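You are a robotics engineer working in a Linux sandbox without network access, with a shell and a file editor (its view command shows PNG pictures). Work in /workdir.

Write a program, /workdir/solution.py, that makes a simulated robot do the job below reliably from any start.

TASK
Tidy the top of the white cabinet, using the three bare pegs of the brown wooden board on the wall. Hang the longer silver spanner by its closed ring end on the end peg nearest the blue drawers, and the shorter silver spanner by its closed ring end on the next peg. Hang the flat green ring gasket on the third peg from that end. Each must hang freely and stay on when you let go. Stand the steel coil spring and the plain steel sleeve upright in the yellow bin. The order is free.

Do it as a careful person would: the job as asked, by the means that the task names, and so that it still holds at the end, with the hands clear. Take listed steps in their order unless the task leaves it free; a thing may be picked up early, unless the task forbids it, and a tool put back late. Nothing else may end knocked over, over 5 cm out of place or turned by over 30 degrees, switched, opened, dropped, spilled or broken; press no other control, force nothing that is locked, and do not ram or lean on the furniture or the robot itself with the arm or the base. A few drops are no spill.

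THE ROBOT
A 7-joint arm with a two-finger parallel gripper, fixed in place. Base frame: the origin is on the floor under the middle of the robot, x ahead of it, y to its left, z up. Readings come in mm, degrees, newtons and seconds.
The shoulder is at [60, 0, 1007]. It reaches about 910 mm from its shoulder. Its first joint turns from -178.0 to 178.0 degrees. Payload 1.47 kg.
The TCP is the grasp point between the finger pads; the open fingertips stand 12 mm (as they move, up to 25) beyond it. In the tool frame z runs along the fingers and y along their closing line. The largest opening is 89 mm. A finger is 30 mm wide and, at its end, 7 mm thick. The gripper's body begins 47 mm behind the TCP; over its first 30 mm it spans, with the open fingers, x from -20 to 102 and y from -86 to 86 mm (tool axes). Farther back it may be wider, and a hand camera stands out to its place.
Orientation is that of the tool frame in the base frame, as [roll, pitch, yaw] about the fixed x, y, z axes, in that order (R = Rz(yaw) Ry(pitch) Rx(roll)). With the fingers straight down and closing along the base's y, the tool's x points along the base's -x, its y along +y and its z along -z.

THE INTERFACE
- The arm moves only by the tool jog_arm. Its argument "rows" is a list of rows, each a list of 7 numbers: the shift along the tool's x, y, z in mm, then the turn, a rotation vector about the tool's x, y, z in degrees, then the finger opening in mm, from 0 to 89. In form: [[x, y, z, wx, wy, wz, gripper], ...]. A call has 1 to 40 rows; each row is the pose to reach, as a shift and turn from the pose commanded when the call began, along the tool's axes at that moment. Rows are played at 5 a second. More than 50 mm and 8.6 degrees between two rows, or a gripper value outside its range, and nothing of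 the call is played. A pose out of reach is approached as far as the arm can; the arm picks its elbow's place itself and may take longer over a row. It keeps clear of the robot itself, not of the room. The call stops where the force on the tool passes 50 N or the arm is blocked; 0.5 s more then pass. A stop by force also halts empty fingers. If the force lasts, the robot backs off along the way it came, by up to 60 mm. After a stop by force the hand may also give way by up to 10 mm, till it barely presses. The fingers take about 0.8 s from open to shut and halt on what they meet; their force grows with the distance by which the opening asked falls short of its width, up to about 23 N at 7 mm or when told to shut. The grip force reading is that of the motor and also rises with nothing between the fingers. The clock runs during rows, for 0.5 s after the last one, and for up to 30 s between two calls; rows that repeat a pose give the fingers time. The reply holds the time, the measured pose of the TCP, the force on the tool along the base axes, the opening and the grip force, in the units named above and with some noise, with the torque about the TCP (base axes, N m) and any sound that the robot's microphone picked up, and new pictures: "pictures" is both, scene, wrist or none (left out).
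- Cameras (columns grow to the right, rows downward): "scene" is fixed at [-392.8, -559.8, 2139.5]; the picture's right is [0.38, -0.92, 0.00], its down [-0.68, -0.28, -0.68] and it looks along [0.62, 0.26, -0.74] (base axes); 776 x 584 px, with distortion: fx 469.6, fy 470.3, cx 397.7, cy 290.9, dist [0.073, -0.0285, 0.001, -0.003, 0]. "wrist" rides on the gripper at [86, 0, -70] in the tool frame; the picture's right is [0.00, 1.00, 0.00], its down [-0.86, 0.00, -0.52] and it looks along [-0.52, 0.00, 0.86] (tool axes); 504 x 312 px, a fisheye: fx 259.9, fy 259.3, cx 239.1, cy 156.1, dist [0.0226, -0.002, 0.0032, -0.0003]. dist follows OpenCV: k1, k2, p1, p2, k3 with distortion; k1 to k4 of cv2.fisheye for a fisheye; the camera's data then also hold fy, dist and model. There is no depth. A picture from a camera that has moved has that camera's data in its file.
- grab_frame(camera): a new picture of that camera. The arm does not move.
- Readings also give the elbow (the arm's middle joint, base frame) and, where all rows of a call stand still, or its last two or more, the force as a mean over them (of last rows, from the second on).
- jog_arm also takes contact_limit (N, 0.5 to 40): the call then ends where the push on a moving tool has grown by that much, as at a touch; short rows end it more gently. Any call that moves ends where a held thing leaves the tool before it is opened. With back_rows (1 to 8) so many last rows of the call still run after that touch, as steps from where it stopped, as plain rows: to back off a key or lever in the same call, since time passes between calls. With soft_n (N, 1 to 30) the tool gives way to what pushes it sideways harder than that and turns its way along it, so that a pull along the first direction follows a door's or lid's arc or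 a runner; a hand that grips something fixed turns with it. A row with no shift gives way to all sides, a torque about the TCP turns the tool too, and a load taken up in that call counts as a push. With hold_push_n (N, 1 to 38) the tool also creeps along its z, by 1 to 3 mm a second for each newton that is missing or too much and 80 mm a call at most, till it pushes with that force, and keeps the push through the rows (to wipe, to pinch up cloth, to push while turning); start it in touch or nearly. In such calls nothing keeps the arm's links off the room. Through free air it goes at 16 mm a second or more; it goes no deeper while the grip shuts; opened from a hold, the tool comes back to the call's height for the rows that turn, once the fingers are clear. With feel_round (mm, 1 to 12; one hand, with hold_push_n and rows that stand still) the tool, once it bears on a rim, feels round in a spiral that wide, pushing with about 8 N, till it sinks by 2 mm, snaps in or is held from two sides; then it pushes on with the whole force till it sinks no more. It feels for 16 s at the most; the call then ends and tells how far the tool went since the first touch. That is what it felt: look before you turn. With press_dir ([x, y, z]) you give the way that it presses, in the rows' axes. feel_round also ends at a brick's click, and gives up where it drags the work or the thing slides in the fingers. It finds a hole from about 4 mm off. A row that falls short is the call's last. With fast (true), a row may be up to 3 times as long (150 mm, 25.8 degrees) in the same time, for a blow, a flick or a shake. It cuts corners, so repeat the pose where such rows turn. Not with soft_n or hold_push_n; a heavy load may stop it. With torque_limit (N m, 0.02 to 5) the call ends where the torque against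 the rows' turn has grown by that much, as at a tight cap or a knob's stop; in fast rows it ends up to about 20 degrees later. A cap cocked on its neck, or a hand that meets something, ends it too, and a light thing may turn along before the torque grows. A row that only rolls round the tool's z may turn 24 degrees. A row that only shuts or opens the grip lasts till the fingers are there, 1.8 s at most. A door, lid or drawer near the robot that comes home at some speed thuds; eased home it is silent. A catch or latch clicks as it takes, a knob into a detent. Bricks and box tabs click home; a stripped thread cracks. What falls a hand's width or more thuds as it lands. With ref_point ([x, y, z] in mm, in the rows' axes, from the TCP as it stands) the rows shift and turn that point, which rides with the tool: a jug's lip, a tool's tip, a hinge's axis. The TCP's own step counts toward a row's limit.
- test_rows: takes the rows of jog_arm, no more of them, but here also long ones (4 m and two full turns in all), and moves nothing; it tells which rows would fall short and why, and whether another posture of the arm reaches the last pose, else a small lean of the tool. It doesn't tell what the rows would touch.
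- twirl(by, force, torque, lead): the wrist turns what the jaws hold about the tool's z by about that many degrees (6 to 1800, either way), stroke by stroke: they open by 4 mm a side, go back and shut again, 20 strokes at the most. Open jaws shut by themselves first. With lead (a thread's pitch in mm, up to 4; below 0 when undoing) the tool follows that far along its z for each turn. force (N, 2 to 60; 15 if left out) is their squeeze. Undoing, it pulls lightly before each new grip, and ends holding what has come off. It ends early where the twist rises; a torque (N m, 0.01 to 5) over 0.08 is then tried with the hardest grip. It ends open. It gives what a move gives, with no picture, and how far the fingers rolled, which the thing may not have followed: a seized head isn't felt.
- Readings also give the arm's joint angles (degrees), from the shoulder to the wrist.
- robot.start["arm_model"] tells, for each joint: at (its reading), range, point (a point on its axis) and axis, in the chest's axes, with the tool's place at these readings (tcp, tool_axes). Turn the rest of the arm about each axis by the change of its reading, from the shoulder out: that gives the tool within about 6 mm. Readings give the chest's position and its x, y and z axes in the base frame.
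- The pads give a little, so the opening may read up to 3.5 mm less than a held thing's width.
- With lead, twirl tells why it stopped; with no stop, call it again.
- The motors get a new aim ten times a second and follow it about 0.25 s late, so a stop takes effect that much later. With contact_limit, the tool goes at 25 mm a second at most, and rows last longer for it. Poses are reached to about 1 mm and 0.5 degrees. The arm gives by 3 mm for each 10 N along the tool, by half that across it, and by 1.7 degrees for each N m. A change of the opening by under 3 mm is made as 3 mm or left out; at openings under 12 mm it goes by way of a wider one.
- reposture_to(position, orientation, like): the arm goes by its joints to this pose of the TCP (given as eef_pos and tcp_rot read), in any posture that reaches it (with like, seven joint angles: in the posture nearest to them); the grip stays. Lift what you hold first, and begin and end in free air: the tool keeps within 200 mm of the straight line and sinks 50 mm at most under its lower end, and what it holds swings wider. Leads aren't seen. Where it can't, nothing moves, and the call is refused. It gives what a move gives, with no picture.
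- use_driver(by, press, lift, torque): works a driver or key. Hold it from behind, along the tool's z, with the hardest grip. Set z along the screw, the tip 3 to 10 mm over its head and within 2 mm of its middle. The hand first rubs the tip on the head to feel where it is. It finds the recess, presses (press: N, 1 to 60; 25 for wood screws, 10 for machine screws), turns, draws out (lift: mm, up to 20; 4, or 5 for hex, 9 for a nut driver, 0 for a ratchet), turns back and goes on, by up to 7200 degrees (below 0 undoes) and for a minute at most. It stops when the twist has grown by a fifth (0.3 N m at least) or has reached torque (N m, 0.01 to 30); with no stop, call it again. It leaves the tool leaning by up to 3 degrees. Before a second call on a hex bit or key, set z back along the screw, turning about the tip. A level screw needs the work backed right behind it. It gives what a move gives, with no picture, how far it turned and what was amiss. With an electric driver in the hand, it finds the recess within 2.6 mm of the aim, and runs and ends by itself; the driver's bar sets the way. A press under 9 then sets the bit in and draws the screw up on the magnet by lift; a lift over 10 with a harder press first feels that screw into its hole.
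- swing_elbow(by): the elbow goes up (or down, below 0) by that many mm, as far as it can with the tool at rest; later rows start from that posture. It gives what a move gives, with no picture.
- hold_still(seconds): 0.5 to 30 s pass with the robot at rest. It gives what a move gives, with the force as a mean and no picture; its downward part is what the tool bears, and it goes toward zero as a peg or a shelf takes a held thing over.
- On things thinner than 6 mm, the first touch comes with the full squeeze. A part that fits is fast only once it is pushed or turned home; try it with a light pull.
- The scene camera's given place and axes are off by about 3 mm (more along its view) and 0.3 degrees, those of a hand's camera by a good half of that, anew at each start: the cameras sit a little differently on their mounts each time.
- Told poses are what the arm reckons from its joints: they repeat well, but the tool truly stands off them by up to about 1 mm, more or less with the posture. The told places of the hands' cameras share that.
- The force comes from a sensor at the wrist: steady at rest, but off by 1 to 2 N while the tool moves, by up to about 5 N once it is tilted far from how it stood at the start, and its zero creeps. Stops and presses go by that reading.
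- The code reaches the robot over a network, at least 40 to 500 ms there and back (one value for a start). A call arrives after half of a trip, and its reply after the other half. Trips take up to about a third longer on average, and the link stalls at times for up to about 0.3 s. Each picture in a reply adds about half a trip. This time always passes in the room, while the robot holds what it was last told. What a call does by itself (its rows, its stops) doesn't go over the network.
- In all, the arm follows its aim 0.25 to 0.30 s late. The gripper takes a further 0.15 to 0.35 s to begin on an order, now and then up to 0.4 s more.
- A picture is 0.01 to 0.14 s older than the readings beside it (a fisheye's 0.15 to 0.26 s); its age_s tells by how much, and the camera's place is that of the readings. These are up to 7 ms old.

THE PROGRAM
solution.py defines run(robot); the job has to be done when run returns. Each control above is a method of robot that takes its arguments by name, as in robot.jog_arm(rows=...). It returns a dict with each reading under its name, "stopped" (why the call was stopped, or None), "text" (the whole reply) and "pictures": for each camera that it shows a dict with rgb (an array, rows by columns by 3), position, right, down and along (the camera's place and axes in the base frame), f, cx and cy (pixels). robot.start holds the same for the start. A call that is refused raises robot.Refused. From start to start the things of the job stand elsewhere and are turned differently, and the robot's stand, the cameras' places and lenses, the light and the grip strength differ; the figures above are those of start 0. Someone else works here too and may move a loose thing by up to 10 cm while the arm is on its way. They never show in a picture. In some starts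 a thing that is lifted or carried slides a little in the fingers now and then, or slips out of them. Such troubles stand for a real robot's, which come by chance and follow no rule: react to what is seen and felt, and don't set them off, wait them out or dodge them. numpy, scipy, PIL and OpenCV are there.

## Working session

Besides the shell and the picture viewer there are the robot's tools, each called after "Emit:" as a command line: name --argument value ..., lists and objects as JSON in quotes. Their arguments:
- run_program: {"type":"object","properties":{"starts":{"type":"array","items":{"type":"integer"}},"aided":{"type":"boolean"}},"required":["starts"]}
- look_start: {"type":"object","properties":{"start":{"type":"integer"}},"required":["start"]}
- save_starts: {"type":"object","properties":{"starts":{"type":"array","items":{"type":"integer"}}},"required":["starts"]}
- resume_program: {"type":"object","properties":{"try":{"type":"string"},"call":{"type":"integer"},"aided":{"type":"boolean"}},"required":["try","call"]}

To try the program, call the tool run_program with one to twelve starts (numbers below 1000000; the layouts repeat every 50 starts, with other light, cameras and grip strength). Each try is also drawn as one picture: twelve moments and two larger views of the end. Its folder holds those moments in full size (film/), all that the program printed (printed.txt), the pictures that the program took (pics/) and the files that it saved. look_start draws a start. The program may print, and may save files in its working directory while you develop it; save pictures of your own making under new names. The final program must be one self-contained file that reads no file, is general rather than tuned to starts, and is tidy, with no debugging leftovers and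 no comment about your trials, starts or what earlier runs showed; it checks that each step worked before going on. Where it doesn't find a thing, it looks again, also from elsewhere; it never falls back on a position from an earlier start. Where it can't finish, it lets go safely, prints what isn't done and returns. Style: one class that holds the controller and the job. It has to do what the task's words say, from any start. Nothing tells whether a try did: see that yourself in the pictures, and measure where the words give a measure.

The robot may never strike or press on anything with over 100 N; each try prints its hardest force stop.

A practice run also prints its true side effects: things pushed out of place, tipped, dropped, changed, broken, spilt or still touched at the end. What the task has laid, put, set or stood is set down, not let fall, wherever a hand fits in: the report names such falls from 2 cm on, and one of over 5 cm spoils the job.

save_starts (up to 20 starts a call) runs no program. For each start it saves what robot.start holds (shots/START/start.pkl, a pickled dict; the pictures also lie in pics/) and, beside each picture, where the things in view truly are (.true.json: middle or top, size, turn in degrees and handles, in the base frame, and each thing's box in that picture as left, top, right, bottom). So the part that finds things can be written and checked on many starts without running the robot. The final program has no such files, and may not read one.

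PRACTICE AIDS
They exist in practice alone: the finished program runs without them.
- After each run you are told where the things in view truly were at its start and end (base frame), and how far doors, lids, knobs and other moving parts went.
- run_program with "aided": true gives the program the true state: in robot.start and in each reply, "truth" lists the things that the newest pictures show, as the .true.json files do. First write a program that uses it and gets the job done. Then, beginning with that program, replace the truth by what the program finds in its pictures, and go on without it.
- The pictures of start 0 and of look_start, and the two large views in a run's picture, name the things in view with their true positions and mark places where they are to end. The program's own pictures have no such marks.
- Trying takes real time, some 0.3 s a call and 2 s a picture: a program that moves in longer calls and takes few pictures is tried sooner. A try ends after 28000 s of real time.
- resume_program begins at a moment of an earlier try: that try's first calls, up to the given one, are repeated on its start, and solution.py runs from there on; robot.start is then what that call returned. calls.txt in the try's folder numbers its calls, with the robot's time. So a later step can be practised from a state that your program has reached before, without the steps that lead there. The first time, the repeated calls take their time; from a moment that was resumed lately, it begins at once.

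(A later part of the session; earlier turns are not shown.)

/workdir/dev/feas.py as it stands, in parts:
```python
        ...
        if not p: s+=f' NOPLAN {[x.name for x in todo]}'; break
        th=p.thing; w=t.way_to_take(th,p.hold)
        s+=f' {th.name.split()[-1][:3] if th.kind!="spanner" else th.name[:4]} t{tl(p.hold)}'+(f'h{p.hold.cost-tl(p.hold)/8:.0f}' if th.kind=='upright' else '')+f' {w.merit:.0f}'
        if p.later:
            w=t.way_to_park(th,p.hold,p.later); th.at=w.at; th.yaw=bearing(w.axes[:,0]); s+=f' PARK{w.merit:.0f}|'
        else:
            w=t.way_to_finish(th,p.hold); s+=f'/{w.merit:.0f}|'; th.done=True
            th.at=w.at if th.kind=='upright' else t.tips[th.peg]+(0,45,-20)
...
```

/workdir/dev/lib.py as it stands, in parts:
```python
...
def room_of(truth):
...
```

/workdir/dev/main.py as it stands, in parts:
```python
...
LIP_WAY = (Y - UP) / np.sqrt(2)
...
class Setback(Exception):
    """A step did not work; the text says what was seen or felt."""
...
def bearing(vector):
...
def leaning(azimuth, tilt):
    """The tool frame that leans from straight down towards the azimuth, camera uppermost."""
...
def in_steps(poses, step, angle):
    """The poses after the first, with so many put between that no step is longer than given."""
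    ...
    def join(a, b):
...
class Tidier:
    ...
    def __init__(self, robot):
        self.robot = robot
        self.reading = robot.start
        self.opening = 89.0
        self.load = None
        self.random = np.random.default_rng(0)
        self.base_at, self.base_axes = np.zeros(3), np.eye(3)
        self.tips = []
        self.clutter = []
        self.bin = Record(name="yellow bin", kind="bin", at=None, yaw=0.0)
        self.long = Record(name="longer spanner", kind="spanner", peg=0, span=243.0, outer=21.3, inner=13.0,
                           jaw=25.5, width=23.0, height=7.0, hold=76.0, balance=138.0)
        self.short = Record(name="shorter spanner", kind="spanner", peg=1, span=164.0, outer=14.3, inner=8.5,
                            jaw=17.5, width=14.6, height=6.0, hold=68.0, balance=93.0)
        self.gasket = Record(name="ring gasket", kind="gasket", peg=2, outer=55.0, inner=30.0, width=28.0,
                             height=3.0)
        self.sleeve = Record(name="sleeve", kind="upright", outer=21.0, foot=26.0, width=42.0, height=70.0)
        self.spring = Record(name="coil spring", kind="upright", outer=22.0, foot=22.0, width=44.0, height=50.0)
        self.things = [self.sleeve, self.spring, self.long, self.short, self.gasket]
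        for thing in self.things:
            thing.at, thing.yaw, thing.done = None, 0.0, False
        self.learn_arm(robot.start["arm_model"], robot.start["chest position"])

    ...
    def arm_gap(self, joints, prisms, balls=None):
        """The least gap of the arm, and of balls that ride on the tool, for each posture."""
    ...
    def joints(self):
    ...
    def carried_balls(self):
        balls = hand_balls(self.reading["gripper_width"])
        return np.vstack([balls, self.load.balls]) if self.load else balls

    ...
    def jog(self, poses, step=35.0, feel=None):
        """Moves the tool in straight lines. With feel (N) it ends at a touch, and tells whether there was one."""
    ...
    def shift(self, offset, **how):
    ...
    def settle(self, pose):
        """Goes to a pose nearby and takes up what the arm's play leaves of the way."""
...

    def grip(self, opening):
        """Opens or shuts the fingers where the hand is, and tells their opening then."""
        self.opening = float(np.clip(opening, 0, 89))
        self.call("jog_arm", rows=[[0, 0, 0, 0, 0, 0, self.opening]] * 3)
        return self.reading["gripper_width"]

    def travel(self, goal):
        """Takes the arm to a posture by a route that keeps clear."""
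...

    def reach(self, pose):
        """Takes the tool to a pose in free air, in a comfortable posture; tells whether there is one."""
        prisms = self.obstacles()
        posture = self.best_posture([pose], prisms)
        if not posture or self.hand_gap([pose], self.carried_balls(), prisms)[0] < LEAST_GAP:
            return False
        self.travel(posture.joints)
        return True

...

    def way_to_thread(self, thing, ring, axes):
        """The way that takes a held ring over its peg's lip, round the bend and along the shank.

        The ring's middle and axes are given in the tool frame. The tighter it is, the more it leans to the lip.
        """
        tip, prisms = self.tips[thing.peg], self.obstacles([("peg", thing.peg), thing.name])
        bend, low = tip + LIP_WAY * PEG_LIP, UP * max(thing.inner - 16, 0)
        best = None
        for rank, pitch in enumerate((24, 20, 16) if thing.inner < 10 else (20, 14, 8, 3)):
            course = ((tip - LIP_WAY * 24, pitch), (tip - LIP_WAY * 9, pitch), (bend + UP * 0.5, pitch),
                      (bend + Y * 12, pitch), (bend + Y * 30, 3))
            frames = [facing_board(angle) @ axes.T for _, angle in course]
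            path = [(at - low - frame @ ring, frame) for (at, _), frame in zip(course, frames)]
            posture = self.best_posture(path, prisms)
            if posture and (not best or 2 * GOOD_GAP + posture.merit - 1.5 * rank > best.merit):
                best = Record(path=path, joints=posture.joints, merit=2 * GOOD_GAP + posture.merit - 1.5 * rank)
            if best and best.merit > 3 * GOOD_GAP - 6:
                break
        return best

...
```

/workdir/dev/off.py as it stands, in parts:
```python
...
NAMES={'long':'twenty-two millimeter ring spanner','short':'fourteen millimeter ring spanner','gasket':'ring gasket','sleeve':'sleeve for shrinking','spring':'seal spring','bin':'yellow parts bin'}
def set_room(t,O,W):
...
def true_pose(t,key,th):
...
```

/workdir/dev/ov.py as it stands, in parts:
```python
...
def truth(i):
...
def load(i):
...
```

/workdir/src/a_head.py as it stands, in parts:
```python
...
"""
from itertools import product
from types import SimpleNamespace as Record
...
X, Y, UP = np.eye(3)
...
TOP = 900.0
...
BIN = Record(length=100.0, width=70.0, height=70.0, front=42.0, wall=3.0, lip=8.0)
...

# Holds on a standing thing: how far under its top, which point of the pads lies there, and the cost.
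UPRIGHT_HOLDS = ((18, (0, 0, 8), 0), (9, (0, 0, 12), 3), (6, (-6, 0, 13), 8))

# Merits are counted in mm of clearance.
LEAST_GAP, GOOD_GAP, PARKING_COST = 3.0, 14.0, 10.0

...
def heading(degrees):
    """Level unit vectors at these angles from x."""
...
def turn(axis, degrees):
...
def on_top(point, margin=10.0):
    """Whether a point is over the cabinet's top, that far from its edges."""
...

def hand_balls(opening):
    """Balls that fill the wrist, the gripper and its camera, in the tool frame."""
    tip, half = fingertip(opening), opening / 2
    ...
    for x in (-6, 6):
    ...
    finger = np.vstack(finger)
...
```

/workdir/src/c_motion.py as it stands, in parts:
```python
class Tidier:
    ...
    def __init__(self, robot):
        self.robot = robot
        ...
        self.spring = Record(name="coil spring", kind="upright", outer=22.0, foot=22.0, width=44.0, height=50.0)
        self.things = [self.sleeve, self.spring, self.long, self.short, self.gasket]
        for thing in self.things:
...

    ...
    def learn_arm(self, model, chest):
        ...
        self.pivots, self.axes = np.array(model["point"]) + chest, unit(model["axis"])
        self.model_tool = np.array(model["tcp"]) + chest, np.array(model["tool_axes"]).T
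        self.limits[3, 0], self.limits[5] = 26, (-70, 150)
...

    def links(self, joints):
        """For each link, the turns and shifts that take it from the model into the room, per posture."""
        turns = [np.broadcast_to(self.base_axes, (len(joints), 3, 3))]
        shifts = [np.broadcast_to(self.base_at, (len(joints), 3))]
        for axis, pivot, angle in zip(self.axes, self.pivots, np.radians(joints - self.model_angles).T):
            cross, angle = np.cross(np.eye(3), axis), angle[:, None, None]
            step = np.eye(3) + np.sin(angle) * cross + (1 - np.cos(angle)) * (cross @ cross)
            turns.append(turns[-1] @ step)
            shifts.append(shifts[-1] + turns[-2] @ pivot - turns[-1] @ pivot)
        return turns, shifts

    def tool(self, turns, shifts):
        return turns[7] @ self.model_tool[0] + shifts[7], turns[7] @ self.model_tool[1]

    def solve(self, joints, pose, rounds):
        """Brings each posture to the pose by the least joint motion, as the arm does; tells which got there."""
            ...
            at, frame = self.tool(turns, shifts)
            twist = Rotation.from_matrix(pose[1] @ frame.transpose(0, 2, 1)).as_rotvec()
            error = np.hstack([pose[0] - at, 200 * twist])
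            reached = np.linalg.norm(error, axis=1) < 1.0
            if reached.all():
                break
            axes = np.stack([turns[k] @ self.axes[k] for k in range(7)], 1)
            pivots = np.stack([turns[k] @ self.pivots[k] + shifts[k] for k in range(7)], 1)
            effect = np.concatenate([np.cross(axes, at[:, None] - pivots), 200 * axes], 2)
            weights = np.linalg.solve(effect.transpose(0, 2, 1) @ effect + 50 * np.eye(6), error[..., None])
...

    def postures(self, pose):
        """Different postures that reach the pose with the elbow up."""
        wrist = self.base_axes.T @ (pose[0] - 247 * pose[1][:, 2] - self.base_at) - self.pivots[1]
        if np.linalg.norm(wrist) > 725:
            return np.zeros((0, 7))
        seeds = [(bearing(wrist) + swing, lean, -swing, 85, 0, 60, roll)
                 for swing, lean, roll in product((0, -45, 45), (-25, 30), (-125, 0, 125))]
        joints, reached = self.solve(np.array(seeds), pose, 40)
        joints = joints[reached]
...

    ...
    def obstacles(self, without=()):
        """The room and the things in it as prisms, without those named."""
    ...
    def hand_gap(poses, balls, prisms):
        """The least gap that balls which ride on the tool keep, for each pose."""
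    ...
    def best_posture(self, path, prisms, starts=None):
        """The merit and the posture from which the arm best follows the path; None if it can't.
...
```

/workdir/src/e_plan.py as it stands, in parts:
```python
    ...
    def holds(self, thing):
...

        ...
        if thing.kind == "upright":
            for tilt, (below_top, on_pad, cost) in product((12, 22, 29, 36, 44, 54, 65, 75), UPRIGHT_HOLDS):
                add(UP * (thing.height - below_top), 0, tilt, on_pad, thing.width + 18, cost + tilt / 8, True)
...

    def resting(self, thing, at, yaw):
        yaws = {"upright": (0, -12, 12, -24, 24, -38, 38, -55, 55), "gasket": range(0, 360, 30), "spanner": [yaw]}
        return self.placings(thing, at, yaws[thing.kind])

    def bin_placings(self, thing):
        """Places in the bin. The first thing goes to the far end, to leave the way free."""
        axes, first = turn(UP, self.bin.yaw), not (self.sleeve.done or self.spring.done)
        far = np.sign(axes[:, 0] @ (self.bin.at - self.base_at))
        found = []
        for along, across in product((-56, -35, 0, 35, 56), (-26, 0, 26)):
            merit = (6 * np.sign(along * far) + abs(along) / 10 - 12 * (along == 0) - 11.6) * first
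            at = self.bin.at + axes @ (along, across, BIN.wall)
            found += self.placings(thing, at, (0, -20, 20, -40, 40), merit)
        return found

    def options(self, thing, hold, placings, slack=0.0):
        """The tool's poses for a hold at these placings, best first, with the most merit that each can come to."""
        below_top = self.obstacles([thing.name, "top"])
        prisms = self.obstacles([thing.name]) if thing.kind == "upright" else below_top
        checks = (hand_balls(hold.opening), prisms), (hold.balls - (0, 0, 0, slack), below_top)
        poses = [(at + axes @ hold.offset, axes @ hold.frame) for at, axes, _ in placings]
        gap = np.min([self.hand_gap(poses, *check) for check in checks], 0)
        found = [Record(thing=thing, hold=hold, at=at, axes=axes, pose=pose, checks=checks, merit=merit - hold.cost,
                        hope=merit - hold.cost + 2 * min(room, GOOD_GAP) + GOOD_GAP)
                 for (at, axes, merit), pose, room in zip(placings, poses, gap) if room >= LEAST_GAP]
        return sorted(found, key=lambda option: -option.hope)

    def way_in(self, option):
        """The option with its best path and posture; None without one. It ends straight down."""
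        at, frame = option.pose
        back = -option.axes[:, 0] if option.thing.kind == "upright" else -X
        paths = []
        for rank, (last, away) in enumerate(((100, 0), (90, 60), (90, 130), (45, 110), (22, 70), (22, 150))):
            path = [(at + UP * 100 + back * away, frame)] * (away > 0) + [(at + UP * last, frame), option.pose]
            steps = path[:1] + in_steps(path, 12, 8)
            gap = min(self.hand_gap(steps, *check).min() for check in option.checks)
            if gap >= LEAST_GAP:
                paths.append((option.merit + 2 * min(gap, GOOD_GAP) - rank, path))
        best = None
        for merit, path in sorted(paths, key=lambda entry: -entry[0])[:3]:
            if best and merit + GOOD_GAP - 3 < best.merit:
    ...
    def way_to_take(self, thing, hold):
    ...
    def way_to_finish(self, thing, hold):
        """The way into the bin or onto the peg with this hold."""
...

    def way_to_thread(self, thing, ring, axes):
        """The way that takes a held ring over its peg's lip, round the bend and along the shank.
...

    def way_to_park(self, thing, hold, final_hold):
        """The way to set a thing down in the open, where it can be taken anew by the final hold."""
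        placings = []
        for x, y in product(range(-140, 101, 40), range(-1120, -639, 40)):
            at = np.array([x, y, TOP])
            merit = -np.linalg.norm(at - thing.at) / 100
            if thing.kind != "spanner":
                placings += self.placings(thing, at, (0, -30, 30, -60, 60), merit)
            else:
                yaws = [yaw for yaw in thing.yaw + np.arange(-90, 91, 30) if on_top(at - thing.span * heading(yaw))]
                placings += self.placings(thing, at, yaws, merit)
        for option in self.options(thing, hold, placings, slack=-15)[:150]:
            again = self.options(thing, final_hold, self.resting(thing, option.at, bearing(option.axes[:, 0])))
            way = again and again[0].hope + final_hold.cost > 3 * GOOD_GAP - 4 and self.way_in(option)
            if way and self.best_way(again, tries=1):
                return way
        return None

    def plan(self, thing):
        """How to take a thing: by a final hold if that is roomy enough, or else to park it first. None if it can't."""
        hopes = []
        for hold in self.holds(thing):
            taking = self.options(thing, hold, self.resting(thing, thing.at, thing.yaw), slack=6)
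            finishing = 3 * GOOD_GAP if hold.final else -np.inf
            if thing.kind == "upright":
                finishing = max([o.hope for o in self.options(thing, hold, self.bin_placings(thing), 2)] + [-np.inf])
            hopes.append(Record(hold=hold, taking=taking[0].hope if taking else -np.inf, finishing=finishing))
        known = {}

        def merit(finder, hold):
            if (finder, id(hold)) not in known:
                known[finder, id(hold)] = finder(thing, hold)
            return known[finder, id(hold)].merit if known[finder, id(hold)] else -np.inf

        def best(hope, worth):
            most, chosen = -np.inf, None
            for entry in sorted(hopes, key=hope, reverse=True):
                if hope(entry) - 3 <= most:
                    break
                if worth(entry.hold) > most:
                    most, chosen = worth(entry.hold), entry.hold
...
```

```bash
cd /workdir && python - <<'E'
p='src/e_plan.py'; s=open(p).read()
s=s.replace("product((12, 22, 29, 36, 44, 54, 65, 75), UPRIGHT_HOLDS)","product((12, 22, 29, 35, 40, 45, 50, 56, 65), UPRIGHT_HOLDS)")
a=s.index('    def resting('); b=s.index('    def way_to_thread(')
s=s[:a]+'''    def resting(self, thing, at, yaw):
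        yaws = {"upright": (0, -10, 10, -20, 20, -30, 30, -40, 40, -55, 55), "gasket": range(0, 360, 30),
                "spanner": [yaw]}
        return self.placings(thing, at, yaws[thing.kind])

    def bin_placings(self, thing):
        """Places in the bin, with the less merit the more they take from what is still to go in."""
        axes, other = turn(UP, self.bin.yaw), self.spring if thing is self.sleeve else self.sleeve
        spots = np.array([self.bin.at + axes @ (along, across, BIN.wall)
                          for along, across in product((-58, -30, 0, 30, 58), (-28, 0, 28))])
        placings = [self.placings(thing, at, (0, -15, 15, -30, 30, -45, 45)) for at in spots]
        if other.done:
            return sum(placings, [])
        hopes = np.zeros(len(spots))
        for hold in self.holds(other):
            for option in self.options(other, hold, sum(placings, []), 2):
                spot = np.argmin(np.linalg.norm(spots - option.at, axis=1))
                hopes[spot] = max(hopes[spot], option.hope)
        found = []
        for at, turned in zip(spots, placings):
            left = hopes - 0.6 * np.maximum(85 - np.linalg.norm(spots - at, axis=1), 0)
            found += [(at, frame, merit + left.max() - hopes.max()) for at, frame, merit in turned]
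        return found

    def options(self, thing, hold, placings, slack):
        """The tool's poses for a hold at these placings, best first, with the merit that each may hope for."""
        below_top = self.obstacles([thing.name, "top"])
        prisms = self.obstacles([thing.name]) if thing.kind == "upright" else below_top
        checks = (hand_balls(hold.opening), prisms), (hold.balls - (0, 0, 0, slack), below_top)
        found = []
        for at, axes, merit in placings:
            pose = at + axes @ hold.offset, axes @ hold.frame
            stretch = np.linalg.norm(self.wrist(pose)) - REACH
            if stretch < 0:
                found.append(Record(thing=thing, hold=hold, at=at, axes=axes, pose=pose, checks=checks,
                                    merit=merit - hold.cost, hope=GOOD_GAP - 3 - 0.25 * max(stretch + 25, 0)))
        for balls, prisms in checks:
            for option, gap in zip(found, self.hand_gap([o.pose for o in found], balls, prisms) if found else ()):
                option.gap = min(gap, getattr(option, "gap", GOOD_GAP))
            found = [option for option in found if option.gap >= LEAST_GAP]
        for option in found:
            option.hope += option.merit + 2 * option.gap
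        return sorted(found, key=lambda option: -option.hope)

    def way_out(self, option):
        """The roomiest path up and back from an option's pose into the open, told from its far end, and its gap."""
        at, frame = option.pose
        back = -option.axes[:, 0] if option.thing.kind == "upright" else -X
        shifts = np.array([[UP * up + back * away for away in range(0, 241, 12)] for up in range(10, 101, 10)])
        poses = [(at + shift, frame) for shift in shifts.reshape(-1, 3)]
        gap = np.min([self.hand_gap(poses, *check) for check in option.checks], 0).reshape(shifts.shape[:2])
        toll = np.where(gap < LEAST_GAP, np.inf, np.maximum(2 * GOOD_GAP - gap, 0) ** 3 / 100 + 1)
        toll += (shifts @ back) * (100 - shifts[..., 2]) / 20000
        cost, before = {(0, 0): toll[0, 0]}, {}
        for cell in list(np.ndindex(toll.shape))[1:]:
            near = [(cell[0] - up, cell[1] - away) for up, away in ((1, 1), (1, 0), (0, 1))]
            before[cell] = min(near, key=lambda other: cost.get(other, np.inf))
            cost[cell] = cost.get(before[cell], np.inf) + toll[cell]
        cells = [min((cell for cell in cost if cell[0] == len(toll) - 1), key=lambda cell: cost[cell] + 5 * toll[cell])]
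        if np.isinf(cost[cells[0]]):
            return None, 0
        while cells[-1] in before:
            cells.append(before[cells[-1]])
        points = np.array([at + shifts[cell] for cell in cells] + [at])
        corners = [True, *(np.abs(np.diff(points, 2, axis=0)).sum(1) > 1), True]
        return [(point, frame) for point in points[corners]], min(option.gap, *(gap[cell] for cell in cells))

    def best_way(self, options, tries=5):
        """The best of the options, with its path and the posture to start it from; None if none has both."""
        best = None
        for count, option in enumerate(options[:4 * tries]):
            if best and (option.hope - 1 < best.merit or count >= tries):
                break
            path, gap = self.way_out(option)
            if not path or best and option.hope - 1 - 2 * (option.gap - gap) < best.merit:
                continue
            posture = self.best_posture(path, option.checks[0][1])
            if posture and (not best or option.merit + 2 * gap + posture.merit > best.merit):
                best = Record(**{**vars(option), "path": path, "joints": posture.joints,
                                 "merit": option.merit + 2 * gap + posture.merit})
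        return best

    def ways_to_take(self, thing, hold):
        return self.options(thing, hold, self.resting(thing, thing.at, thing.yaw), 6)

'''+s[b:]
a=s.index('    def way_to_park(')
s=s[:a]+'''    def way_to_park(self, thing, hold, final_hold):
        """The way to set a thing down in the open, where it can be taken anew by the final hold."""
        placings = []
        for x, y in product(range(-140, 141, 40), range(-1120, -639, 40)):
            at = np.array([x, y, TOP])
            if thing.kind == "spanner":
                turned = self.placings(thing, at, [yaw for yaw in thing.yaw + np.arange(-90, 91, 30)
                                                   if on_top(at - thing.span * heading(yaw))])
            else:
                turned = self.placings(thing, at, (0, -30, 30, -60, 60))
            placings += [(at, axes, merit - np.linalg.norm(at - thing.at) / 60) for at, axes, merit in turned]
        again = {id(option.axes): option for option in self.options(thing, final_hold, placings, -15)
                 if option.gap == GOOD_GAP}
        options = [option for option in self.options(thing, hold, placings, -15) if id(option.axes) in again]
        ways = []
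        for option in options[:40]:
            both = self.best_way([option]), self.best_way([again[id(option.axes)]])
            if all(both):
                ways.append((min(both[0].merit + hold.cost, both[1].merit + final_hold.cost), both[0]))
                if ways[-1][0] > EASY or len(ways) > 10:
                    break
        return max(ways, key=lambda entry: entry[0])[1] if ways else None

    def plan(self, thing):
        """How to take a thing: by a final hold if that is roomy enough, or else to park it first. None if it can't."""
        holds = self.holds(thing)
        placings = self.bin_placings(thing) if thing.kind == "upright" else None
        options = {}
        for number, hold in enumerate(holds):
            options["take", number] = self.ways_to_take(thing, hold)
            options["finish", number] = placings and self.options(thing, hold, placings, 2)

        def hope(step, number):
            if step == "finish" and not placings:
                return 3 * GOOD_GAP if holds[number].final else -np.inf
            return options[step, number][0].hope if options[step, number] else -np.inf

        @cache
        def merit(step, number):
            if step == "finish" and not placings:
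                way = self.way_to_thread(thing, *self.ring_as_taken(thing, holds[number]))
            else:
                way = self.best_way(options[step, number])
            return way.merit if way else -np.inf

        def best(*steps):
            most, chosen = -np.inf, None
            for hoped, number in sorted(((min(hope(step, n) for step in steps), n) for n in range(len(holds))),
                                        reverse=True):
                if hoped - 2 > most and all(merit(step, number) > most for step in steps):
                    most, chosen = min(merit(step, number) for step in steps), holds[number]
            return most, chosen

        direct, hold = best("take", "finish")
        if direct < EASY:
            (taking, first), (finishing, final) = best("take"), best("finish")
            staged = min(taking, finishing) - PARKING_COST
            if staged > direct and self.way_to_park(thing, first, final):
                return Record(thing=thing, hold=first, later=final, merit=staged)
        return Record(thing=thing, hold=hold, later=None, merit=direct) if hold else None

    @staticmethod
    def ring_as_taken(thing, hold):
        return (UP * thing.height / 2 - hold.offset) @ hold.frame, np.eye(3)

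    def next_plan(self, things):
        """The plan for the first thing that is easy to do, or else the best one."""
        plans = []
        for thing in things:
            plans.append(self.plan(thing))
            if plans[-1] and plans[-1].merit > EASY - 6 * (thing.kind != "upright"):
                return plans[-1]
        return max(filter(None, plans), key=lambda plan: plan.merit, default=None)
'''
open(p,'w').write(s)
p='src/a_head.py'; s=open(p).read()
s=s.replace("LEAST_GAP, GOOD_GAP, PARKING_COST = 3.0, 14.0, 10.0","LEAST_GAP, GOOD_GAP, EASY, PARKING_COST = 3.0, 14.0, 28.0, 8.0")
s=s.replace("from itertools import product","from functools import cache\nfrom itertools import product")
s=s.replace("# Holds on a standing","# The farthest that the wrist gets from the shoulder.\nREACH = 720.0\n\n# Holds on a standing")
s=s.replace("(6, (-6, 0, 13), 8))","(6, (-6, 0, 13), 7))")
s=s.replace("def hand_balls(","@cache\ndef hand_balls(")
open(p,'w').write(s)
p='src/c_motion.py'; s=open(p).read()
s=s.replace('''    def postures(self, pose):
        """Different postures that reach the pose with the elbow up."""
        wrist = self.base_axes.T @ (pose[0] - 247 * pose[1][:, 2] - self.base_at) - self.pivots[1]
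        if np.linalg.norm(wrist) > 725:
''','''    def wrist(self, pose):
        """Where the wrist is for a pose of the tool: from the shoulder, in the base's axes."""
        return self.base_axes.T @ (pose[0] - 247 * pose[1][:, 2] - self.base_at) - self.pivots[1]

    def postures(self, pose):
        """Different postures that reach the pose with the elbow up."""
        wrist = self.wrist(pose)
        if np.linalg.norm(wrist) > REACH:
''')
s=s.replace("self.things = [self.sleeve, self.spring, self.long, self.short, self.gasket]","self.things = [self.long, self.short, self.gasket, self.sleeve, self.spring]")
open(p,'w').write(s)
p='dev/feas.py'; s=open(p).read()
s=s.replace("w=t.way_to_take(th,p.hold)","w=t.best_way(t.ways_to_take(th,p.hold))")
s=s.replace("w=t.way_to_finish(th,p.hold);","w=t.best_way(t.options(th,p.hold,t.bin_placings(th),2)) if th.kind=='upright' else t.way_to_thread(th,*t.ring_as_taken(th,p.hold));")
open(p,'w').write(s)
E
export OMP_NUM_THREADS=1; python -m cProfile -s cumtime dev/feas.py 0 11 2>&1 | head -45
```

```text
 0  long t0 37/39| shor t0 39/39| gas t0 39/39| sle t29h0 35/31| spr t45h7 9/11| 3s
11  long t0 33/37| shor t0 40/39| gas t0 39/38| spr t45h3 15/20| sle t40h0 33/17| 31s
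         15797454 function calls (15781247 primitive calls) in 34.548 seconds

   Ordered by: cumulative time

   ncalls  tottime  percall  cumtime  percall filename:lineno(function)
    514/1    0.004    0.000   34.562   34.562 {built-in method builtins.exec}
        1    0.002    0.002   34.562   34.562 feas.py:1(<module>)
       10    0.010    0.001   31.139    3.114 main.py:694(next_plan)
       11    0.002    0.000   31.129    2.830 main.py:652(plan)
       92    0.061    0.001   30.719    0.334 main.py:591(best_way)
       19    0.001    0.000   28.885    1.520 main.py:674(best)
      116    0.000    0.000   28.881    0.249 {built-in method builtins.all}
      191    0.001    0.000   28.881    0.151 main.py:678(<genexpr>)
       84    0.001    0.000   28.880    0.344 main.py:666(merit)
      225    0.116    0.001   19.611    0.087 main.py:325(best_posture)
     2632    2.760    0.001   18.208    0.007 main.py:225(solve)
     1651    0.756    0.000   12.437    0.008 main.py:305(hand_gap)
     1872    5.408    0.003   12.049    0.006 main.py:122(gaps)
      363    0.553    0.002   11.529    0.032 main.py:568(way_out)
    14696    2.990    0.000   10.051    0.001 main.py:211(links)
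      225    0.015    0.000    9.946    0.044 main.py:248(postures)
   115436    1.992    0.000    6.813    0.000 numeric.py:1556(cross)
   346758    1.152    0.000    4.327    0.000 numeric.py:1482(moveaxis)
   125975    3.567    0.000    3.567    0.000 {method 'reduce' of 'numpy.ufunc' objects}
     3744    3.313    0.001    3.313    0.001 main.py:135(join)
      555    0.241    0.000    2.652    0.005 main.py:548(options)
   693516    1.693    0.000    2.649    0.000 numeric.py:1420(normalize_axis_tuple)
     5837    0.022    0.000    2.512    0.000 {method 'min' of 'numpy.ndarray' objects}
     5837    0.010    0.000    2.490    0.000 _methods.py:45(_amin)
        9    0.018    0.002    1.272    0.141 main.py:529(bin_placings)
    14473    0.910    0.000    1.139    0.000 _linalg.py:1689(svd)
       71    0.002    0.000    1.108    0.016 __init__.py:1(<module>)
    15682    0.556    0.000    1.087    0.000 numeric.py:2373(isclose)
   233539    0.609    0.000    0.828    0.000 _twodim_base_impl.py:176(eye)
      221    0.097    0.000    0.823    0.004 main.py:311(arm_gap)
    17648    0.021    0.000    0.811    0.000 {method 'max' of 'numpy.ndarray' objects}
    17648    0.013    0.000    0.790    0.000 _methods.py:41(_amax)
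    12098    0.283    0.000    0.491    0.000 _linalg.py:382(solve)
       12    0.001    0.000    0.491    0.041 main.py:609(way_to_thread)
    62728    0.166    0.000    0.485    0.000 fromnumeric.py:89(_wrapreduction_any_all)
  1387032    0.327    0.000    0.475    0.000 numeric.py:1469(<genexpr>)
    634/1    0.003    0.000    0.467    0.467 <frozen importlib._bootstrap>:1349(_find_and_load)
    632/1    0.002    0.000    0.467    0.467 <frozen importlib._bootstrap>:1304(_find_and_load_unlocked)
```

```bash
cd /workdir && python - <<'E'
p='src/c_motion.py'; s=open(p).read()
a=s.index('    def links('); b=s.index('    def tool(')
s=s[:a]+'''    def links(self, joints):
        """For each link, the turns and shifts that take it from the model into the room, per posture."""
        angles = np.radians(joints - self.model_angles).T[..., None, None]
        steps = np.eye(3) + np.sin(angles) * self.crosses + (1 - np.cos(angles)) * (self.crosses @ self.crosses)
        turns, shifts = np.empty((8, len(joints), 3, 3)), np.empty((8, len(joints), 3))
        turns[0], shifts[0] = self.base_axes, self.base_at
        for link, (step, pivot) in enumerate(zip(steps, self.pivots)):
            turns[link + 1] = turns[link] @ step
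            shifts[link + 1] = shifts[link] + (turns[link] - turns[link + 1]) @ pivot
        return turns, shifts

'''+s[b:]
s=s.replace('''        self.model_tool =''','''        self.crosses = np.cross(np.eye(3), self.axes[:, None])[:, None]
        self.model_tool =''')
s=s.replace('''            twist = Rotation.from_matrix(pose[1] @ frame.transpose(0, 2, 1)).as_rotvec()
            error = np.hstack([pose[0] - at, 200 * twist])
''','''            left = pose[1] @ frame.transpose(0, 2, 1)
            sines = (left - left.transpose(0, 2, 1))[:, (2, 0, 1), (1, 2, 0)] / 2
            sine = np.linalg.norm(sines, axis=1, keepdims=True) + 1e-9
            twist = sines / sine * np.arctan2(sine, (np.trace(left, 0, 1, 2)[:, None] - 1) / 2)
            error = np.hstack([pose[0] - at, 200 * twist])
''')
s=s.replace('''            axes = np.stack([turns[k] @ self.axes[k] for k in range(7)], 1)
            pivots = np.stack([turns[k] @ self.pivots[k] + shifts[k] for k in range(7)], 1)
''','''            axes = np.einsum("knij,kj->nki", turns[:7], self.axes)
            pivots = np.einsum("knij,kj->nki", turns[:7], self.pivots) + shifts[:7].transpose(1, 0, 2)
''')
s=s.replace("self.solve(np.array(seeds), pose, 40)","self.solve(np.array(seeds), pose, 25)")
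open(p,'w').write(s)
E
export OMP_NUM_THREADS=1; python -c "import sys; sys.path.insert(0,'dev'); import off"; (timeout 560 python dev/feas.py $(seq 0 2 29) > /tmp/f0.txt 2>&1 & sleep 2; timeout 560 python dev/feas.py $(seq 1 2 29) > /tmp/f1.txt 2>&1; wait); sort -n /tmp/f0.txt /tmp/f1.txt
```

```text
 0  long t0 37/39| shor t0 39/39| gas t0 39/39| sle t29h0 35/31| spr t45h7 9/11| 3s
 1  long t20 34 PARK32| long t0 40/35| shor t0 41/38| gas t0 40/39| spr t40h0 32/24| sle t50h3 29/26| 4s
 2  long t0 38/38| shor t0 35/39| gas t0 39/38| sle t22h0 36/33| spr t40h0 32 PARK26| spr t12h3 34/34| 5s
 3  long t0 35/39| shor t0 40/39| gas t0 40/38| sle t40h3 30/30| spr t45h7 10/24| 3s
 4  long t0 38/39| shor t0 39/39| gas t0 39/38| spr t45h7 24/11| sle t56h3 26/11| 10s
 5  long t0 36/39| shor t0 36/39| gas t0 39/38| sle t35h3 30/29| spr t35h7 26/26| 2s
 6  long t0 40 PARK39| long t0 40/39| shor t0 35/39| gas t0 40/38| spr t40h0 33/31| sle t45h3 29/29| 3s
 7  long t0 35/37| shor t0 39/39| gas t0 39/38| sle t29h0 35/32| spr t40h0 32 PARK27| spr t12h3 34/31| 2s
 8  long t0 39 PARK38| long t0 39/37| shor t0 39 PARK39| shor t0 38/39| gas t0 39/38| spr t40h0 31/25| sle t45h0 25/16| 9s
 9  long t0 33/37| shor t0 39/39| gas t0 39/38| spr t40h0 32/23| sle t56h3 27/13| 7s
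10  long t0 36/39| shor t0 37/39| gas t0 39/39| sle t40h3 30/31| spr t29h7 29/29| 1s
11  long t0 33/37| shor t0 40/39| gas t0 39/38| spr t45h3 15/20| sle t40h0 33/17| 10s
12  long t0 34/35| shor t0 34/39| gas t0 39/39| sle t40h3 30/27| spr t29h7 27/25| 2s
13  long t0 35/39| shor t0 35/39| gas t0 39/38| sle t35h3 31/28| spr t35h3 30/24| 2s
14  long t0 35/39| shor t0 40/39| gas t0 39/39| sle t50h3 28/27| spr t40h7 22/20| 4s
15  long t0 36/38| shor t0 40/38| gas t0 40/39| spr t35h0 34/29| sle t29h0 36/33| 2s
16  long t0 37/36| shor t0 35/39| gas t0 40/38| sle t50h3 28/27| spr t40h0 32 PARK27| spr t22h7 30/30| 6s
17  long t0 38/39| shor t0 39/39| gas t0 39/37| sle t22h0 36/36| spr t40h0 33 PARK26| spr t12h3 34/34| 3s
18  long t0 36/39| shor t0 38/39| gas t0 40/38| spr t40h0 33/26| sle t50h3 28/24| 6s
19  long t0 38 PARK38| long t0 39/37| shor t0 40/39| gas t0 39/38| spr t40h0 32/22| sle t56h3 12/12| 9s
20  long t20 33 PARK32| long t0 39/39| shor t0 36/39| gas t0 40/38| spr t35h0 34/31| sle t50h3 28/27| 6s
21  long t0 37/39| shor t0 39/39| gas t0 39/38| sle t50h3 28/28| spr t29h3 32/28| 5s
22  long t0 36/38| shor t0 38/38| gas t0 40/39| sle t50h3 29/24| spr t35h7 28/25| 3s
23  long t0 33/37| shor t0 39/39| gas t0 39/38| sle t45h3 28/29| spr t29h7 28/27| 6s
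24  long t0 36/39| shor t0 40/39| gas t0 40/38| sle t35h0 34/31| spr t22h3 34/30| 2s
25  long t0 33/38| shor t0 35/39| gas t0 39/38| spr t40h0 32/22| sle t56h7 23/23| 10s
26  long t0 30/37| shor t0 39/39| gas t0 39/38| spr t29h0 36/32| sle t50h3 27/27| 4s
27  long t0 35/39| shor t0 38/39| gas t0 40/39| sle t22h0 37/32| spr t35h3 30/23| 3s
28  long t0 39 PARK39| long t0 39/39| shor t0 35/39| gas t0 39/38| spr t40h0 31/26| sle t50h0 31 PARK24| sle t35h0 33/25| 17s
29  long t0 36/39| shor t0 39/39| gas t0 40/38| sle t45h3 29/25| spr t35h7 21/26| 4s
```

```bash
cd /workdir && python - <<'E'
p='src/c_motion.py'; s=open(p).read()
a=s.index('    def reach(')
s=s[:a]+'''    def face(self, target, distance, leanings):
        """Points the hand's camera at a target, by the best of some (azimuth, tilt); tells whether any would do."""
        prisms, best = self.obstacles(), None
        for rank, (azimuth, tilt) in enumerate(leanings):
            frame = leaning(azimuth, tilt)
            pose = target - frame @ (CAMERA_AT + CAMERA_WAY * distance), frame
            posture = self.best_posture([pose], prisms)
            if posture and self.arm_gap(posture.joints[None], prisms, self.carried_balls())[0] > 25:
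                if not best or posture.merit - rank > best[0]:
                    best = posture.merit - rank, posture.joints
                if best[0] > GOOD_GAP - 5 - rank:
                    break
        if best:
            self.travel(best[1])
        return bool(best)
'''
s=s.replace('''        balls = hand_balls(self.reading["gripper_width"])
        return np.vstack([balls, self.load.balls]) if self.load else balls''','''        balls = hand_balls(round(self.reading["gripper_width"]))
        return np.vstack([balls, self.load.hold.balls]) if self.load else balls''')
s=s.replace('''    def grip(self, opening):
        """Opens or shuts the fingers where the hand is, and tells their opening then."""
        self.opening = float(np.clip(opening, 0, 89))
        self.call("jog_arm", rows=[[0, 0, 0, 0, 0, 0, self.opening]] * 3)
        return self.reading["gripper_width"]
''','''    def grip(self, opening, press=None):
        """Opens or shuts the fingers and tells their opening then. With press (N) they bear on the top meanwhile."""
        before, self.opening = [0, 0, 0, 0, 0, 0, self.opening], float(opening)
        rows = [[0, 0, 0, 0, 0, 0, self.opening]] * 4
        if press:
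            self.call("jog_arm", rows=[before] * 4 + rows, hold_push_n=press, press_dir=(-self.pose[1][2]).tolist())
        else:
            self.call("jog_arm", rows=rows)
        return self.reading["gripper_width"]
''')
open(p,'w').write(s)
p='src/a_head.py'; s=open(p).read()
s=s.replace("# The farthest that the wrist","# The hand's camera and its line of sight, in the tool frame.\nCAMERA_AT, CAMERA_WAY = np.array([86.0, 0, -70]), np.array([-0.516, 0, 0.856])\n\n# The farthest that the wrist")
open(p,'w').write(s)
E
cat > src/f_job.py <<'E'

    # ---------------------------------------------------------------- taking and setting down

    def renewed_path(self, way, at, axes, slack):
        """The path of a way once its place has been seen anew, checked from where the arm stands."""
        options = self.options(way.thing, way.hold, [(at, axes, 0)], slack)
        path = options and self.way_out(options[0])[0]
        if not path or np.linalg.norm(at - way.at) > 30:
            raise Setback("the way in is not as it was planned")
        steps = in_steps([self.pose, path[0]], 10, 8)
        if (min(self.hand_gap(steps, *check).min() for check in options[0].checks) < LEAST_GAP
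                or not self.best_posture([self.pose] + path, options[0].checks[0][1], self.joints[None])):
            raise Setback("the way in is not as it was planned")
        return path

    def go_in(self, path, above):
        """Follows a path till so far above its end. The way back is noted; at a touch the hand takes it."""
        at, frame = path[-1]
        self.way_back = [self.pose] + path[:-1]
        if self.jog(path[:-1] + [(at + UP * above, frame)], feel=8):
            raise Setback("the hand touched something on its way in")

    def back_out(self):
        """Takes the noted way back into the open, from the part of it where the hand is."""
        at, frame = self.pose
        way, self.way_back = [pose for pose in self.way_back if pose[0][2] > at[2] - 1], []
        self.jog(way[::-1], step=20)

    def take(self, thing, hold):
        """Picks a thing up by a hold and lifts it into the open."""
        way = self.best_way(self.ways_to_take(thing, hold))
        if not way:
            raise Setback(f"no clear way leads to the {thing.name}")
        self.travel(way.joints)
        self.grip(hold.opening)
        self.see_again(thing)
        axes = turn(UP, thing.yaw) if thing.kind == "spanner" else way.axes
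        self.go_in(self.renewed_path(way, thing.at, axes, 6), 10)
        before = thing.at
        self.see_again(thing)
        if np.linalg.norm(thing.at - before) > 6:
            raise Setback(f"the {thing.name} is no longer between the fingers")
        axes = turn(UP, thing.yaw) if thing.kind == "spanner" else way.axes
        at, frame = thing.at + axes @ hold.offset, axes @ hold.frame
        if thing.kind == "upright":
            if self.jog([(at, frame)], feel=6):
                raise Setback(f"the fingers touched something beside the {thing.name}")
        else:
            self.jog([(at + UP * 8, frame)])
            if not self.jog([(at - UP * 5, frame)], step=2.5, feel=4) or self.pose[0][2] > at[2] + 3.5:
                raise Setback(f"the fingertips did not meet the top beside the {thing.name}")
        width = self.grip(0, press=6 * (thing.kind != "upright"))
        if abs(width - thing.width) > 5:
            self.grip(hold.opening)
            raise Setback(f"the fingers shut to {width:.0f} mm at the {thing.name}")
        self.load = Record(thing=thing, hold=hold, width=width, source=thing.at)
        thing.at = None
        self.back_out()

    def set_down(self, way, path):
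        """Lowers the load till the surface bears it, lets go and draws back."""
        thing, (at, frame) = way.thing, path[-1]
        self.go_in(path, 10)
        if not self.jog([(at - UP * 12, frame)], step=2.5, feel=3):
            raise Setback(f"the {thing.name} met nothing where it was to stand")
        self.load = None
        thing.at, thing.yaw = at - way.axes @ way.hold.offset, bearing(way.axes[:, 0])
        self.grip(way.hold.opening)
        self.back_out()

    def park(self, final_hold):
        thing = self.load.thing
        way = self.way_to_park(thing, self.load.hold, final_hold, self.load.source)
        if not way:
            raise Setback(f"no free spot was found for the {thing.name}")
        self.travel(way.joints)
        self.see_again(None)
        self.set_down(way, self.renewed_path(way, way.at, way.axes, 0))
        self.see_again(thing)

    def stand_in_bin(self):
        thing = self.load.thing
        way = self.best_way(self.options(thing, self.load.hold, self.bin_placings(thing), 2))
        if not way:
            raise Setback(f"no clear way leads into the bin with the {thing.name}")
        self.travel(way.joints)
        spot = turn(UP, self.bin.yaw).T @ (way.at - self.bin.at)
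        self.see_again(self.bin)
        self.set_down(way, self.renewed_path(way, self.bin.at + turn(UP, self.bin.yaw) @ spot, way.axes, 2))
        self.see_again(thing)
        thing.done = True

    # ---------------------------------------------------------------- hanging

    def hang(self):
        thing = self.load.thing
        way = self.way_to_thread(thing, *self.ring_as_taken(thing, self.load.hold))
        if not way:
            raise Setback(f"the arm can't bring the {thing.name} to its peg")
        self.travel(way.joints)
        at, frame = way.path[0]
        for side in (-45, 45):
            self.jog([(at + X * side - Y * 10, frame)])
            self.picture("wrist")
        self.jog([way.path[0]])
        ring = self.see_ring()
        way = self.way_to_thread(thing, *ring, self.joints[None])
        self.settle(way.path[0])
        self.settle(way.path[1])
        self.picture("wrist")
        if self.jog(way.path[2:], step=4, feel=5):
            self.picture("wrist")
            raise Setback(f"the {thing.name} caught on its peg")
        self.picture("wrist")
        if not self.shift(-UP * (min(thing.inner, 16) + 2), step=2, feel=2):
            raise Setback(f"the peg did not bear the {thing.name}")
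        hold, self.load = self.load.hold, None
        self.grip(hold.opening)
        self.shift(-Y * 110, step=20)
        self.picture("wrist")
        thing.at, thing.done = self.tips[thing.peg] + (0, 45, -11 - thing.inner), True

    # ---------------------------------------------------------------- the job

    def do(self, plan):
        self.take(plan.thing, plan.hold)
        if plan.later:
            self.park(plan.later)
        elif plan.thing.kind == "upright":
            self.stand_in_bin()
        else:
            self.hang()
E
python - <<'E'
p='/workdir/src/e_plan.py'; s=open(p).read()
s=s.replace("def way_to_thread(self, thing, ring, axes):","def way_to_thread(self, thing, ring, axes, starts=None):")
s=s.replace("            posture = self.best_posture(path, prisms)\n            if posture and (not best or 2","            posture = self.best_posture(path if starts is None else [self.pose] + path, prisms, starts)\n            if posture and (not best or 2")
s=s.replace("def way_to_park(self, thing, hold, final_hold):","def way_to_park(self, thing, hold, final_hold, source):")
s=s.replace("np.linalg.norm(at - thing.at) / 60","np.linalg.norm(at - source) / 60")
s=s.replace("self.way_to_park(thing, first, final):","self.way_to_park(thing, first, final, thing.at):")
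open(p,'w').write(s)
p='/workdir/src/c_motion.py'; s=open(p).read()
s=s.replace("        self.load = None\n        self.random","        self.load = None\n        self.way_back = []\n        self.random",1)
open(p,'w').write(s)
p='/workdir/dev/feas.py'; s=open(p).read()
s=s.replace("t.way_to_park(th,p.hold,p.later)","t.way_to_park(th,p.hold,p.later,th.at)")
open(p,'w').write(s)
E
cat > dev/aided.py <<'E'
import sys,os,time,pickle,traceback; sys.path.insert(0,'/workdir/dev')
os.environ['OMP_NUM_THREADS']='1'
from off import *
from lib import room_of
np.set_printoptions(precision=1,suppress=True,linewidth=200)
class Logged(Tidier):
    def __init__(s,robot):
        s.log=[('start',robot.start,None)]; s.out=open('calls.log','w'); super().__init__(robot)
    def note(s,*a): print(*a,file=s.out,flush=True)
    def call(s,control,**kw):
        tag='>'.join(f.name for f in traceback.extract_stack()[:-1] if f.filename.endswith(('main.py','aided.py')) and f.name not in('run','work','do','call'))
        t0=time.time()
        try: return super().call(control,**kw)
        except s.robot.Refused as e: s.note('REFUSED',e,kw); raise
        finally:
            r=s.reading; s.log.append((tag,r,s.state()))
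            s.note(len(s.log)-1,tag,control,len(kw.get('rows',())),'t',r['time'],'at',s.pose[0],'q',np.round(r['joint angles']).astype(int),'F',r['force'],'w',r['gripper_width'],r['stopped'] or '','real %.1f'%(time.time()-t0))
    def state(s): return dict(base_at=s.base_at.copy(),base_axes=s.base_axes.copy(),load=s.load and (s.load.thing.name,s.load.hold.offset,s.load.hold.frame),things={x.name:(None if x.at is None else np.array(x.at),x.yaw) for x in s.things+[s.bin]})
    def save(s): pickle.dump(s.log,open('log.pkl','wb'))
class Aided(Logged):
    def picture(s,cam):
        s.call('grab_frame',camera=cam); s.truth={t['name']:t for t in s.reading['truth']}
    def learn(s):
        for k,n in NAMES.items():
            th=getattr(s,k)
            if n in s.truth and not (s.load and s.load.thing is th) and not (getattr(th,'done',0) and th.kind!='upright'):
                at,yaw=true_pose(s,k,s.truth[n])
                if th.at is not None and np.linalg.norm(at-th.at)>3: print('  moved',k,th.at,'->',at,'tilt',s.truth[n]['tilt'])
                th.at,th.yaw=at,yaw
    def see_again(s,thing): s.picture('wrist'); s.learn()
    def see_ring(s):
        s.picture('wrist'); th=s.load.thing; key=[k for k in NAMES if getattr(s,k) is th][0]
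        ring,axes=s.ring_as_taken(th,s.load.hold); T=s.truth.get(NAMES[key])
        if T:
            at,fr=s.pose; c=(s.base_at+s.base_axes@T['centre']-at)@fr
            print('  in hand',key,c,'expected',ring-X*{'long':123.3,'short':83.7,'gasket':0}[key],'tilt',T['tilt'],'tool tilt %.1f'%np.degrees(np.arccos(-fr[2,2])))
        return ring,axes
    def survey(s):
        for y in (-700,-900,-1120):
            target=np.array([110,y,TOP]); radial=bearing(target-s.base_at)
            ok=s.face(target,380,[(radial*k,t) for t in (62,52,72) for k in (0.5,0,1,1.5)])
            if ok: s.see_again(None)
            else: print('no view',y)
    def work(s):
        s.truth={t['name']:t for t in s.reading['truth']}
        set_room(s,*room_of(s.reading['truth'])); s.learn()
        s.tips=[np.array([-k*130,-69,1400.])-LIP_WAY*21 for k in range(3)]
        for az in (105,70):
            if s.face(np.array([-130,-40,1370.]),300,[(az,t) for t in (100,105,82)]): s.picture('wrist')
        s.survey(); s.picture('scene'); s.learn()
        for n in range(9):
            todo=[x for x in s.things if not x.done and x.at is not None]
            if not todo: break
            t0=time.time(); p=s.next_plan(todo)
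            if not p: print('NOPLAN'); break
            print(p.thing.name,'tilt %.0f'%np.degrees(np.arccos(min(1,-p.hold.frame[2,2]))),'cost %.0f'%p.hold.cost,'merit %.0f'%p.merit,'park' if p.later else '','plan %.0fs'%(time.time()-t0),'call',len(s.log))
            try: s.do(p)
            except Setback as e:
                print('SETBACK',e,'call',len(s.log)); s.picture('wrist'); s.picture('scene')
                if s.load: break
                s.back_out(); s.survey()
        s.picture('scene')
def run(robot):
    s=Aided(robot); t0=time.time()
    try: s.work()
    finally: s.save(); print('real %.0fs robot %.0fs calls %d'%(time.time()-t0,s.reading['time'],len(s.log)))
E
cat > solution.py <<'E'
import sys
sys.path.insert(0,'/workdir/dev')
from aided import run
E
python -c "import solution"
```

```text
(no output)
```

Emit:
run_program --starts '[3]' --aided true

```text
start 3: the program crashed; ended at 4 s after 5 calls; force stops 0; side effects: none; picture: runs/006_start3/film.png
truly, at the start (base frame, mm): twenty-two millimeter ring spanner middle [543.0, -49.0, 903.0], turned 0.0 degrees; seal ring board sixth peg top [525.0, 544.0, 1404.0], turned -90.0 degrees; fourteen millimeter ring spanner middle [465.0, -184.0, 903.0], turned -174.0 degrees; seal ring board fifth peg top [395.0, 544.0, 1404.0], turned -90.0 degrees; ring gasket middle [504.0, -297.0, 901.0], turned 141.0 degrees; seal ring board fourth peg top [265.0, 544.0, 1404.0], turned -90.0 degrees; seal spring middle [748.0, -441.0, 925.0], turned 8.0 degrees; yellow parts bin middle [600.0, -486.0, 935.0], turned -96.0 degrees; sleeve for shrinking middle [765.0, -331.0, 935.0], turned -68.0 degrees; o-ring drawer bank number thirty-one drawer middle [733.0, 38.0, 1251.0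], slid to 0.0 (shut 0.0, open 158.0); o-ring drawer bank number twenty-five drawer middle [733.0, 38.0, 1346.0], slid to 0.0 (shut 0.0, open 158.0); o-ring drawer bank number thirty-two drawer middle [733.0, -117.0, 1251.0], slid to 0.0 (shut 0.0, open 158.0); o-ring drawer bank number twenty-six drawer middle [733.0, -117.0, 1346.0], slid to 0.0 (shut 0.0, open 158.0)
truly, at the end (base frame, mm): twenty-two millimeter ring spanner middle [543.0, -49.0, 903.0], turned 0.0 degrees; seal ring board sixth peg top [525.0, 544.0, 1404.0], turned -90.0 degrees; fourteen millimeter ring spanner middle [465.0, -184.0, 903.0], turned -174.0 degrees; seal ring board fifth peg top [395.0, 544.0, 1404.0], turned -90.0 degrees; ring gasket middle [504.0, -297.0, 901.0], turned 141.0 degrees; seal ring board fourth peg top [265.0, 544.0, 1404.0], turned -90.0 degrees; seal spring middle [748.0, -441.0, 925.0], turned 8.0 degrees; yellow parts bin middle [600.0, -486.0, 935.0], turned -96.0 degrees; sleeve for shrinking middle [765.0, -331.0, 935.0], turned -68.0 degrees; o-ring middle [135.0, 545.0, 1379.0], turned -180.0 degrees; o-ring middle [135.0, 561.0, 1379.0], turned 180.0 degrees; o-ring middle [5.0, 545.0, 1379.0], turned -180.0 degrees
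truly, parts that move: o-ring drawer bank number thirty-one drawer slides from 0 (shut) to 158 (open) mm: 0 at the start, 0 to 0 on the way, 0 at the end; o-ring drawer bank number twenty-five drawer slides from 0 (shut) to 158 (open) mm: 0 at the start, 0 to 0 on the way, 0 at the end; o-ring drawer bank number thirty-two drawer slides from 0 (shut) to 158 (open) mm: 0 at the start, 0 to 0 on the way, 0 at the end; o-ring drawer bank number twenty-six drawer slides from 0 (shut) to 158 (open) mm: 0 at the start, 0 to 0 on the way, 0 at the end
real 6s robot 2s calls 6
Traceback (most recent call last):
  File "/workdir/dev/aided.py", line 65, in run
    try: s.work()
         ~~~~~~^^
  File "/workdir/dev/aided.py", line 49, in work
    if s.face(np.array([-130,-40,1370.]),300,[(az,t) for t in (100,105,82)]): s.picture('wrist')
       ~~~~~~^^^^^^^^^^^^^^^^^^^^^^^^^^^^^^^^^^^^^^^^^^^^^^^^^^^^^^^^^^^^^^^
  File "/workdir/dev/main.py", line 491, in face
    self.travel(best[1])
    ~~~~~~~~~~~^^^^^^^^^
  File "/workdir/dev/main.py", line 460, in travel
    raise Setback("no clear way was found for the arm")
main.Setback: no clear way was found for the arm
```

```bash
cd /workdir && cat runs/006_start3/calls.log; cat runs/006_start3/calls.txt | cut -c1-250
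```

```text
1 face>travel>sweep>sweep reposture_to 0 t 2.3 at [-270.5 -312.  1290.3] q [  46  -23  -15   96   37  105 -115] F [-0.6, 1.1, 0.2] w 88.8  real 3.7
REFUSED it found no way there; nothing moved {'position': [445.7050017595082, 354.7663572356471, 1405.3172938190573], 'orientation': [-5.088887490341627e-14, -80.0, -74.99999999999993], 'like': [14.349377567111466, -1.8333143575520767, 0.5441026110285524, 94.11527830551142, 100.00479589154527, 90.49196594052148, -92.23484951857898]}
2 face>travel>sweep>sweep reposture_to 0 t 2.3 at [-270.5 -312.  1290.3] q [  46  -23  -15   96   37  105 -115] F [-0.6, 1.1, 0.2] w 88.8  real 0.6
REFUSED it found no way there; nothing moved {'position': [445.7050017595082, 354.7663572356471, 1405.3172938190573], 'orientation': [-5.088887490341627e-14, -80.0, -74.99999999999993], 'like': [14.349377567111466, -1.8333143575520767, 0.5441026110285524, 94.11527830551142, 100.00479589154527, 90.49196594052148, -92.23484951857898]}
3 face>travel>sweep reposture_to 0 t 2.3 at [-270.5 -312.  1290.3] q [  46  -23  -15   96   37  105 -115] F [-0.6, 1.1, 0.2] w 88.8  real 0.6
REFUSED it found no way there; nothing moved {'position': [445.7050017595082, 354.7663572356471, 1405.3172938190573], 'orientation': [-5.088887490341627e-14, -80.0, -74.99999999999993], 'like': [14.349377567111466, -1.8333143575520767, 0.5441026110285524, 94.11527830551142, 100.00479589154527, 90.49196594052148, -92.23484951857898]}
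4 face>travel>sweep reposture_to 0 t 2.3 at [-270.5 -312.  1290.3] q [  46  -23  -15   96   37  105 -115] F [-0.6, 1.1, 0.2] w 88.8  real 0.6
REFUSED it found no way there; nothing moved {'position': [445.7050017595082, 354.7663572356471, 1405.3172938190573], 'orientation': [-5.088887490341627e-14, -80.0, -74.99999999999993], 'like': [14.349377567111466, -1.8333143575520767, 0.5441026110285524, 94.11527830551142, 100.00479589154527, 90.49196594052148, -92.23484951857898]}
5 face>travel>sweep reposture_to 0 t 2.3 at [-270.5 -312.  1290.3] q [  46  -23  -15   96   37  105 -115] F [-0.6, 1.1, 0.2] w 88.8  real 0.6
1 2.3 s reposture_to
```

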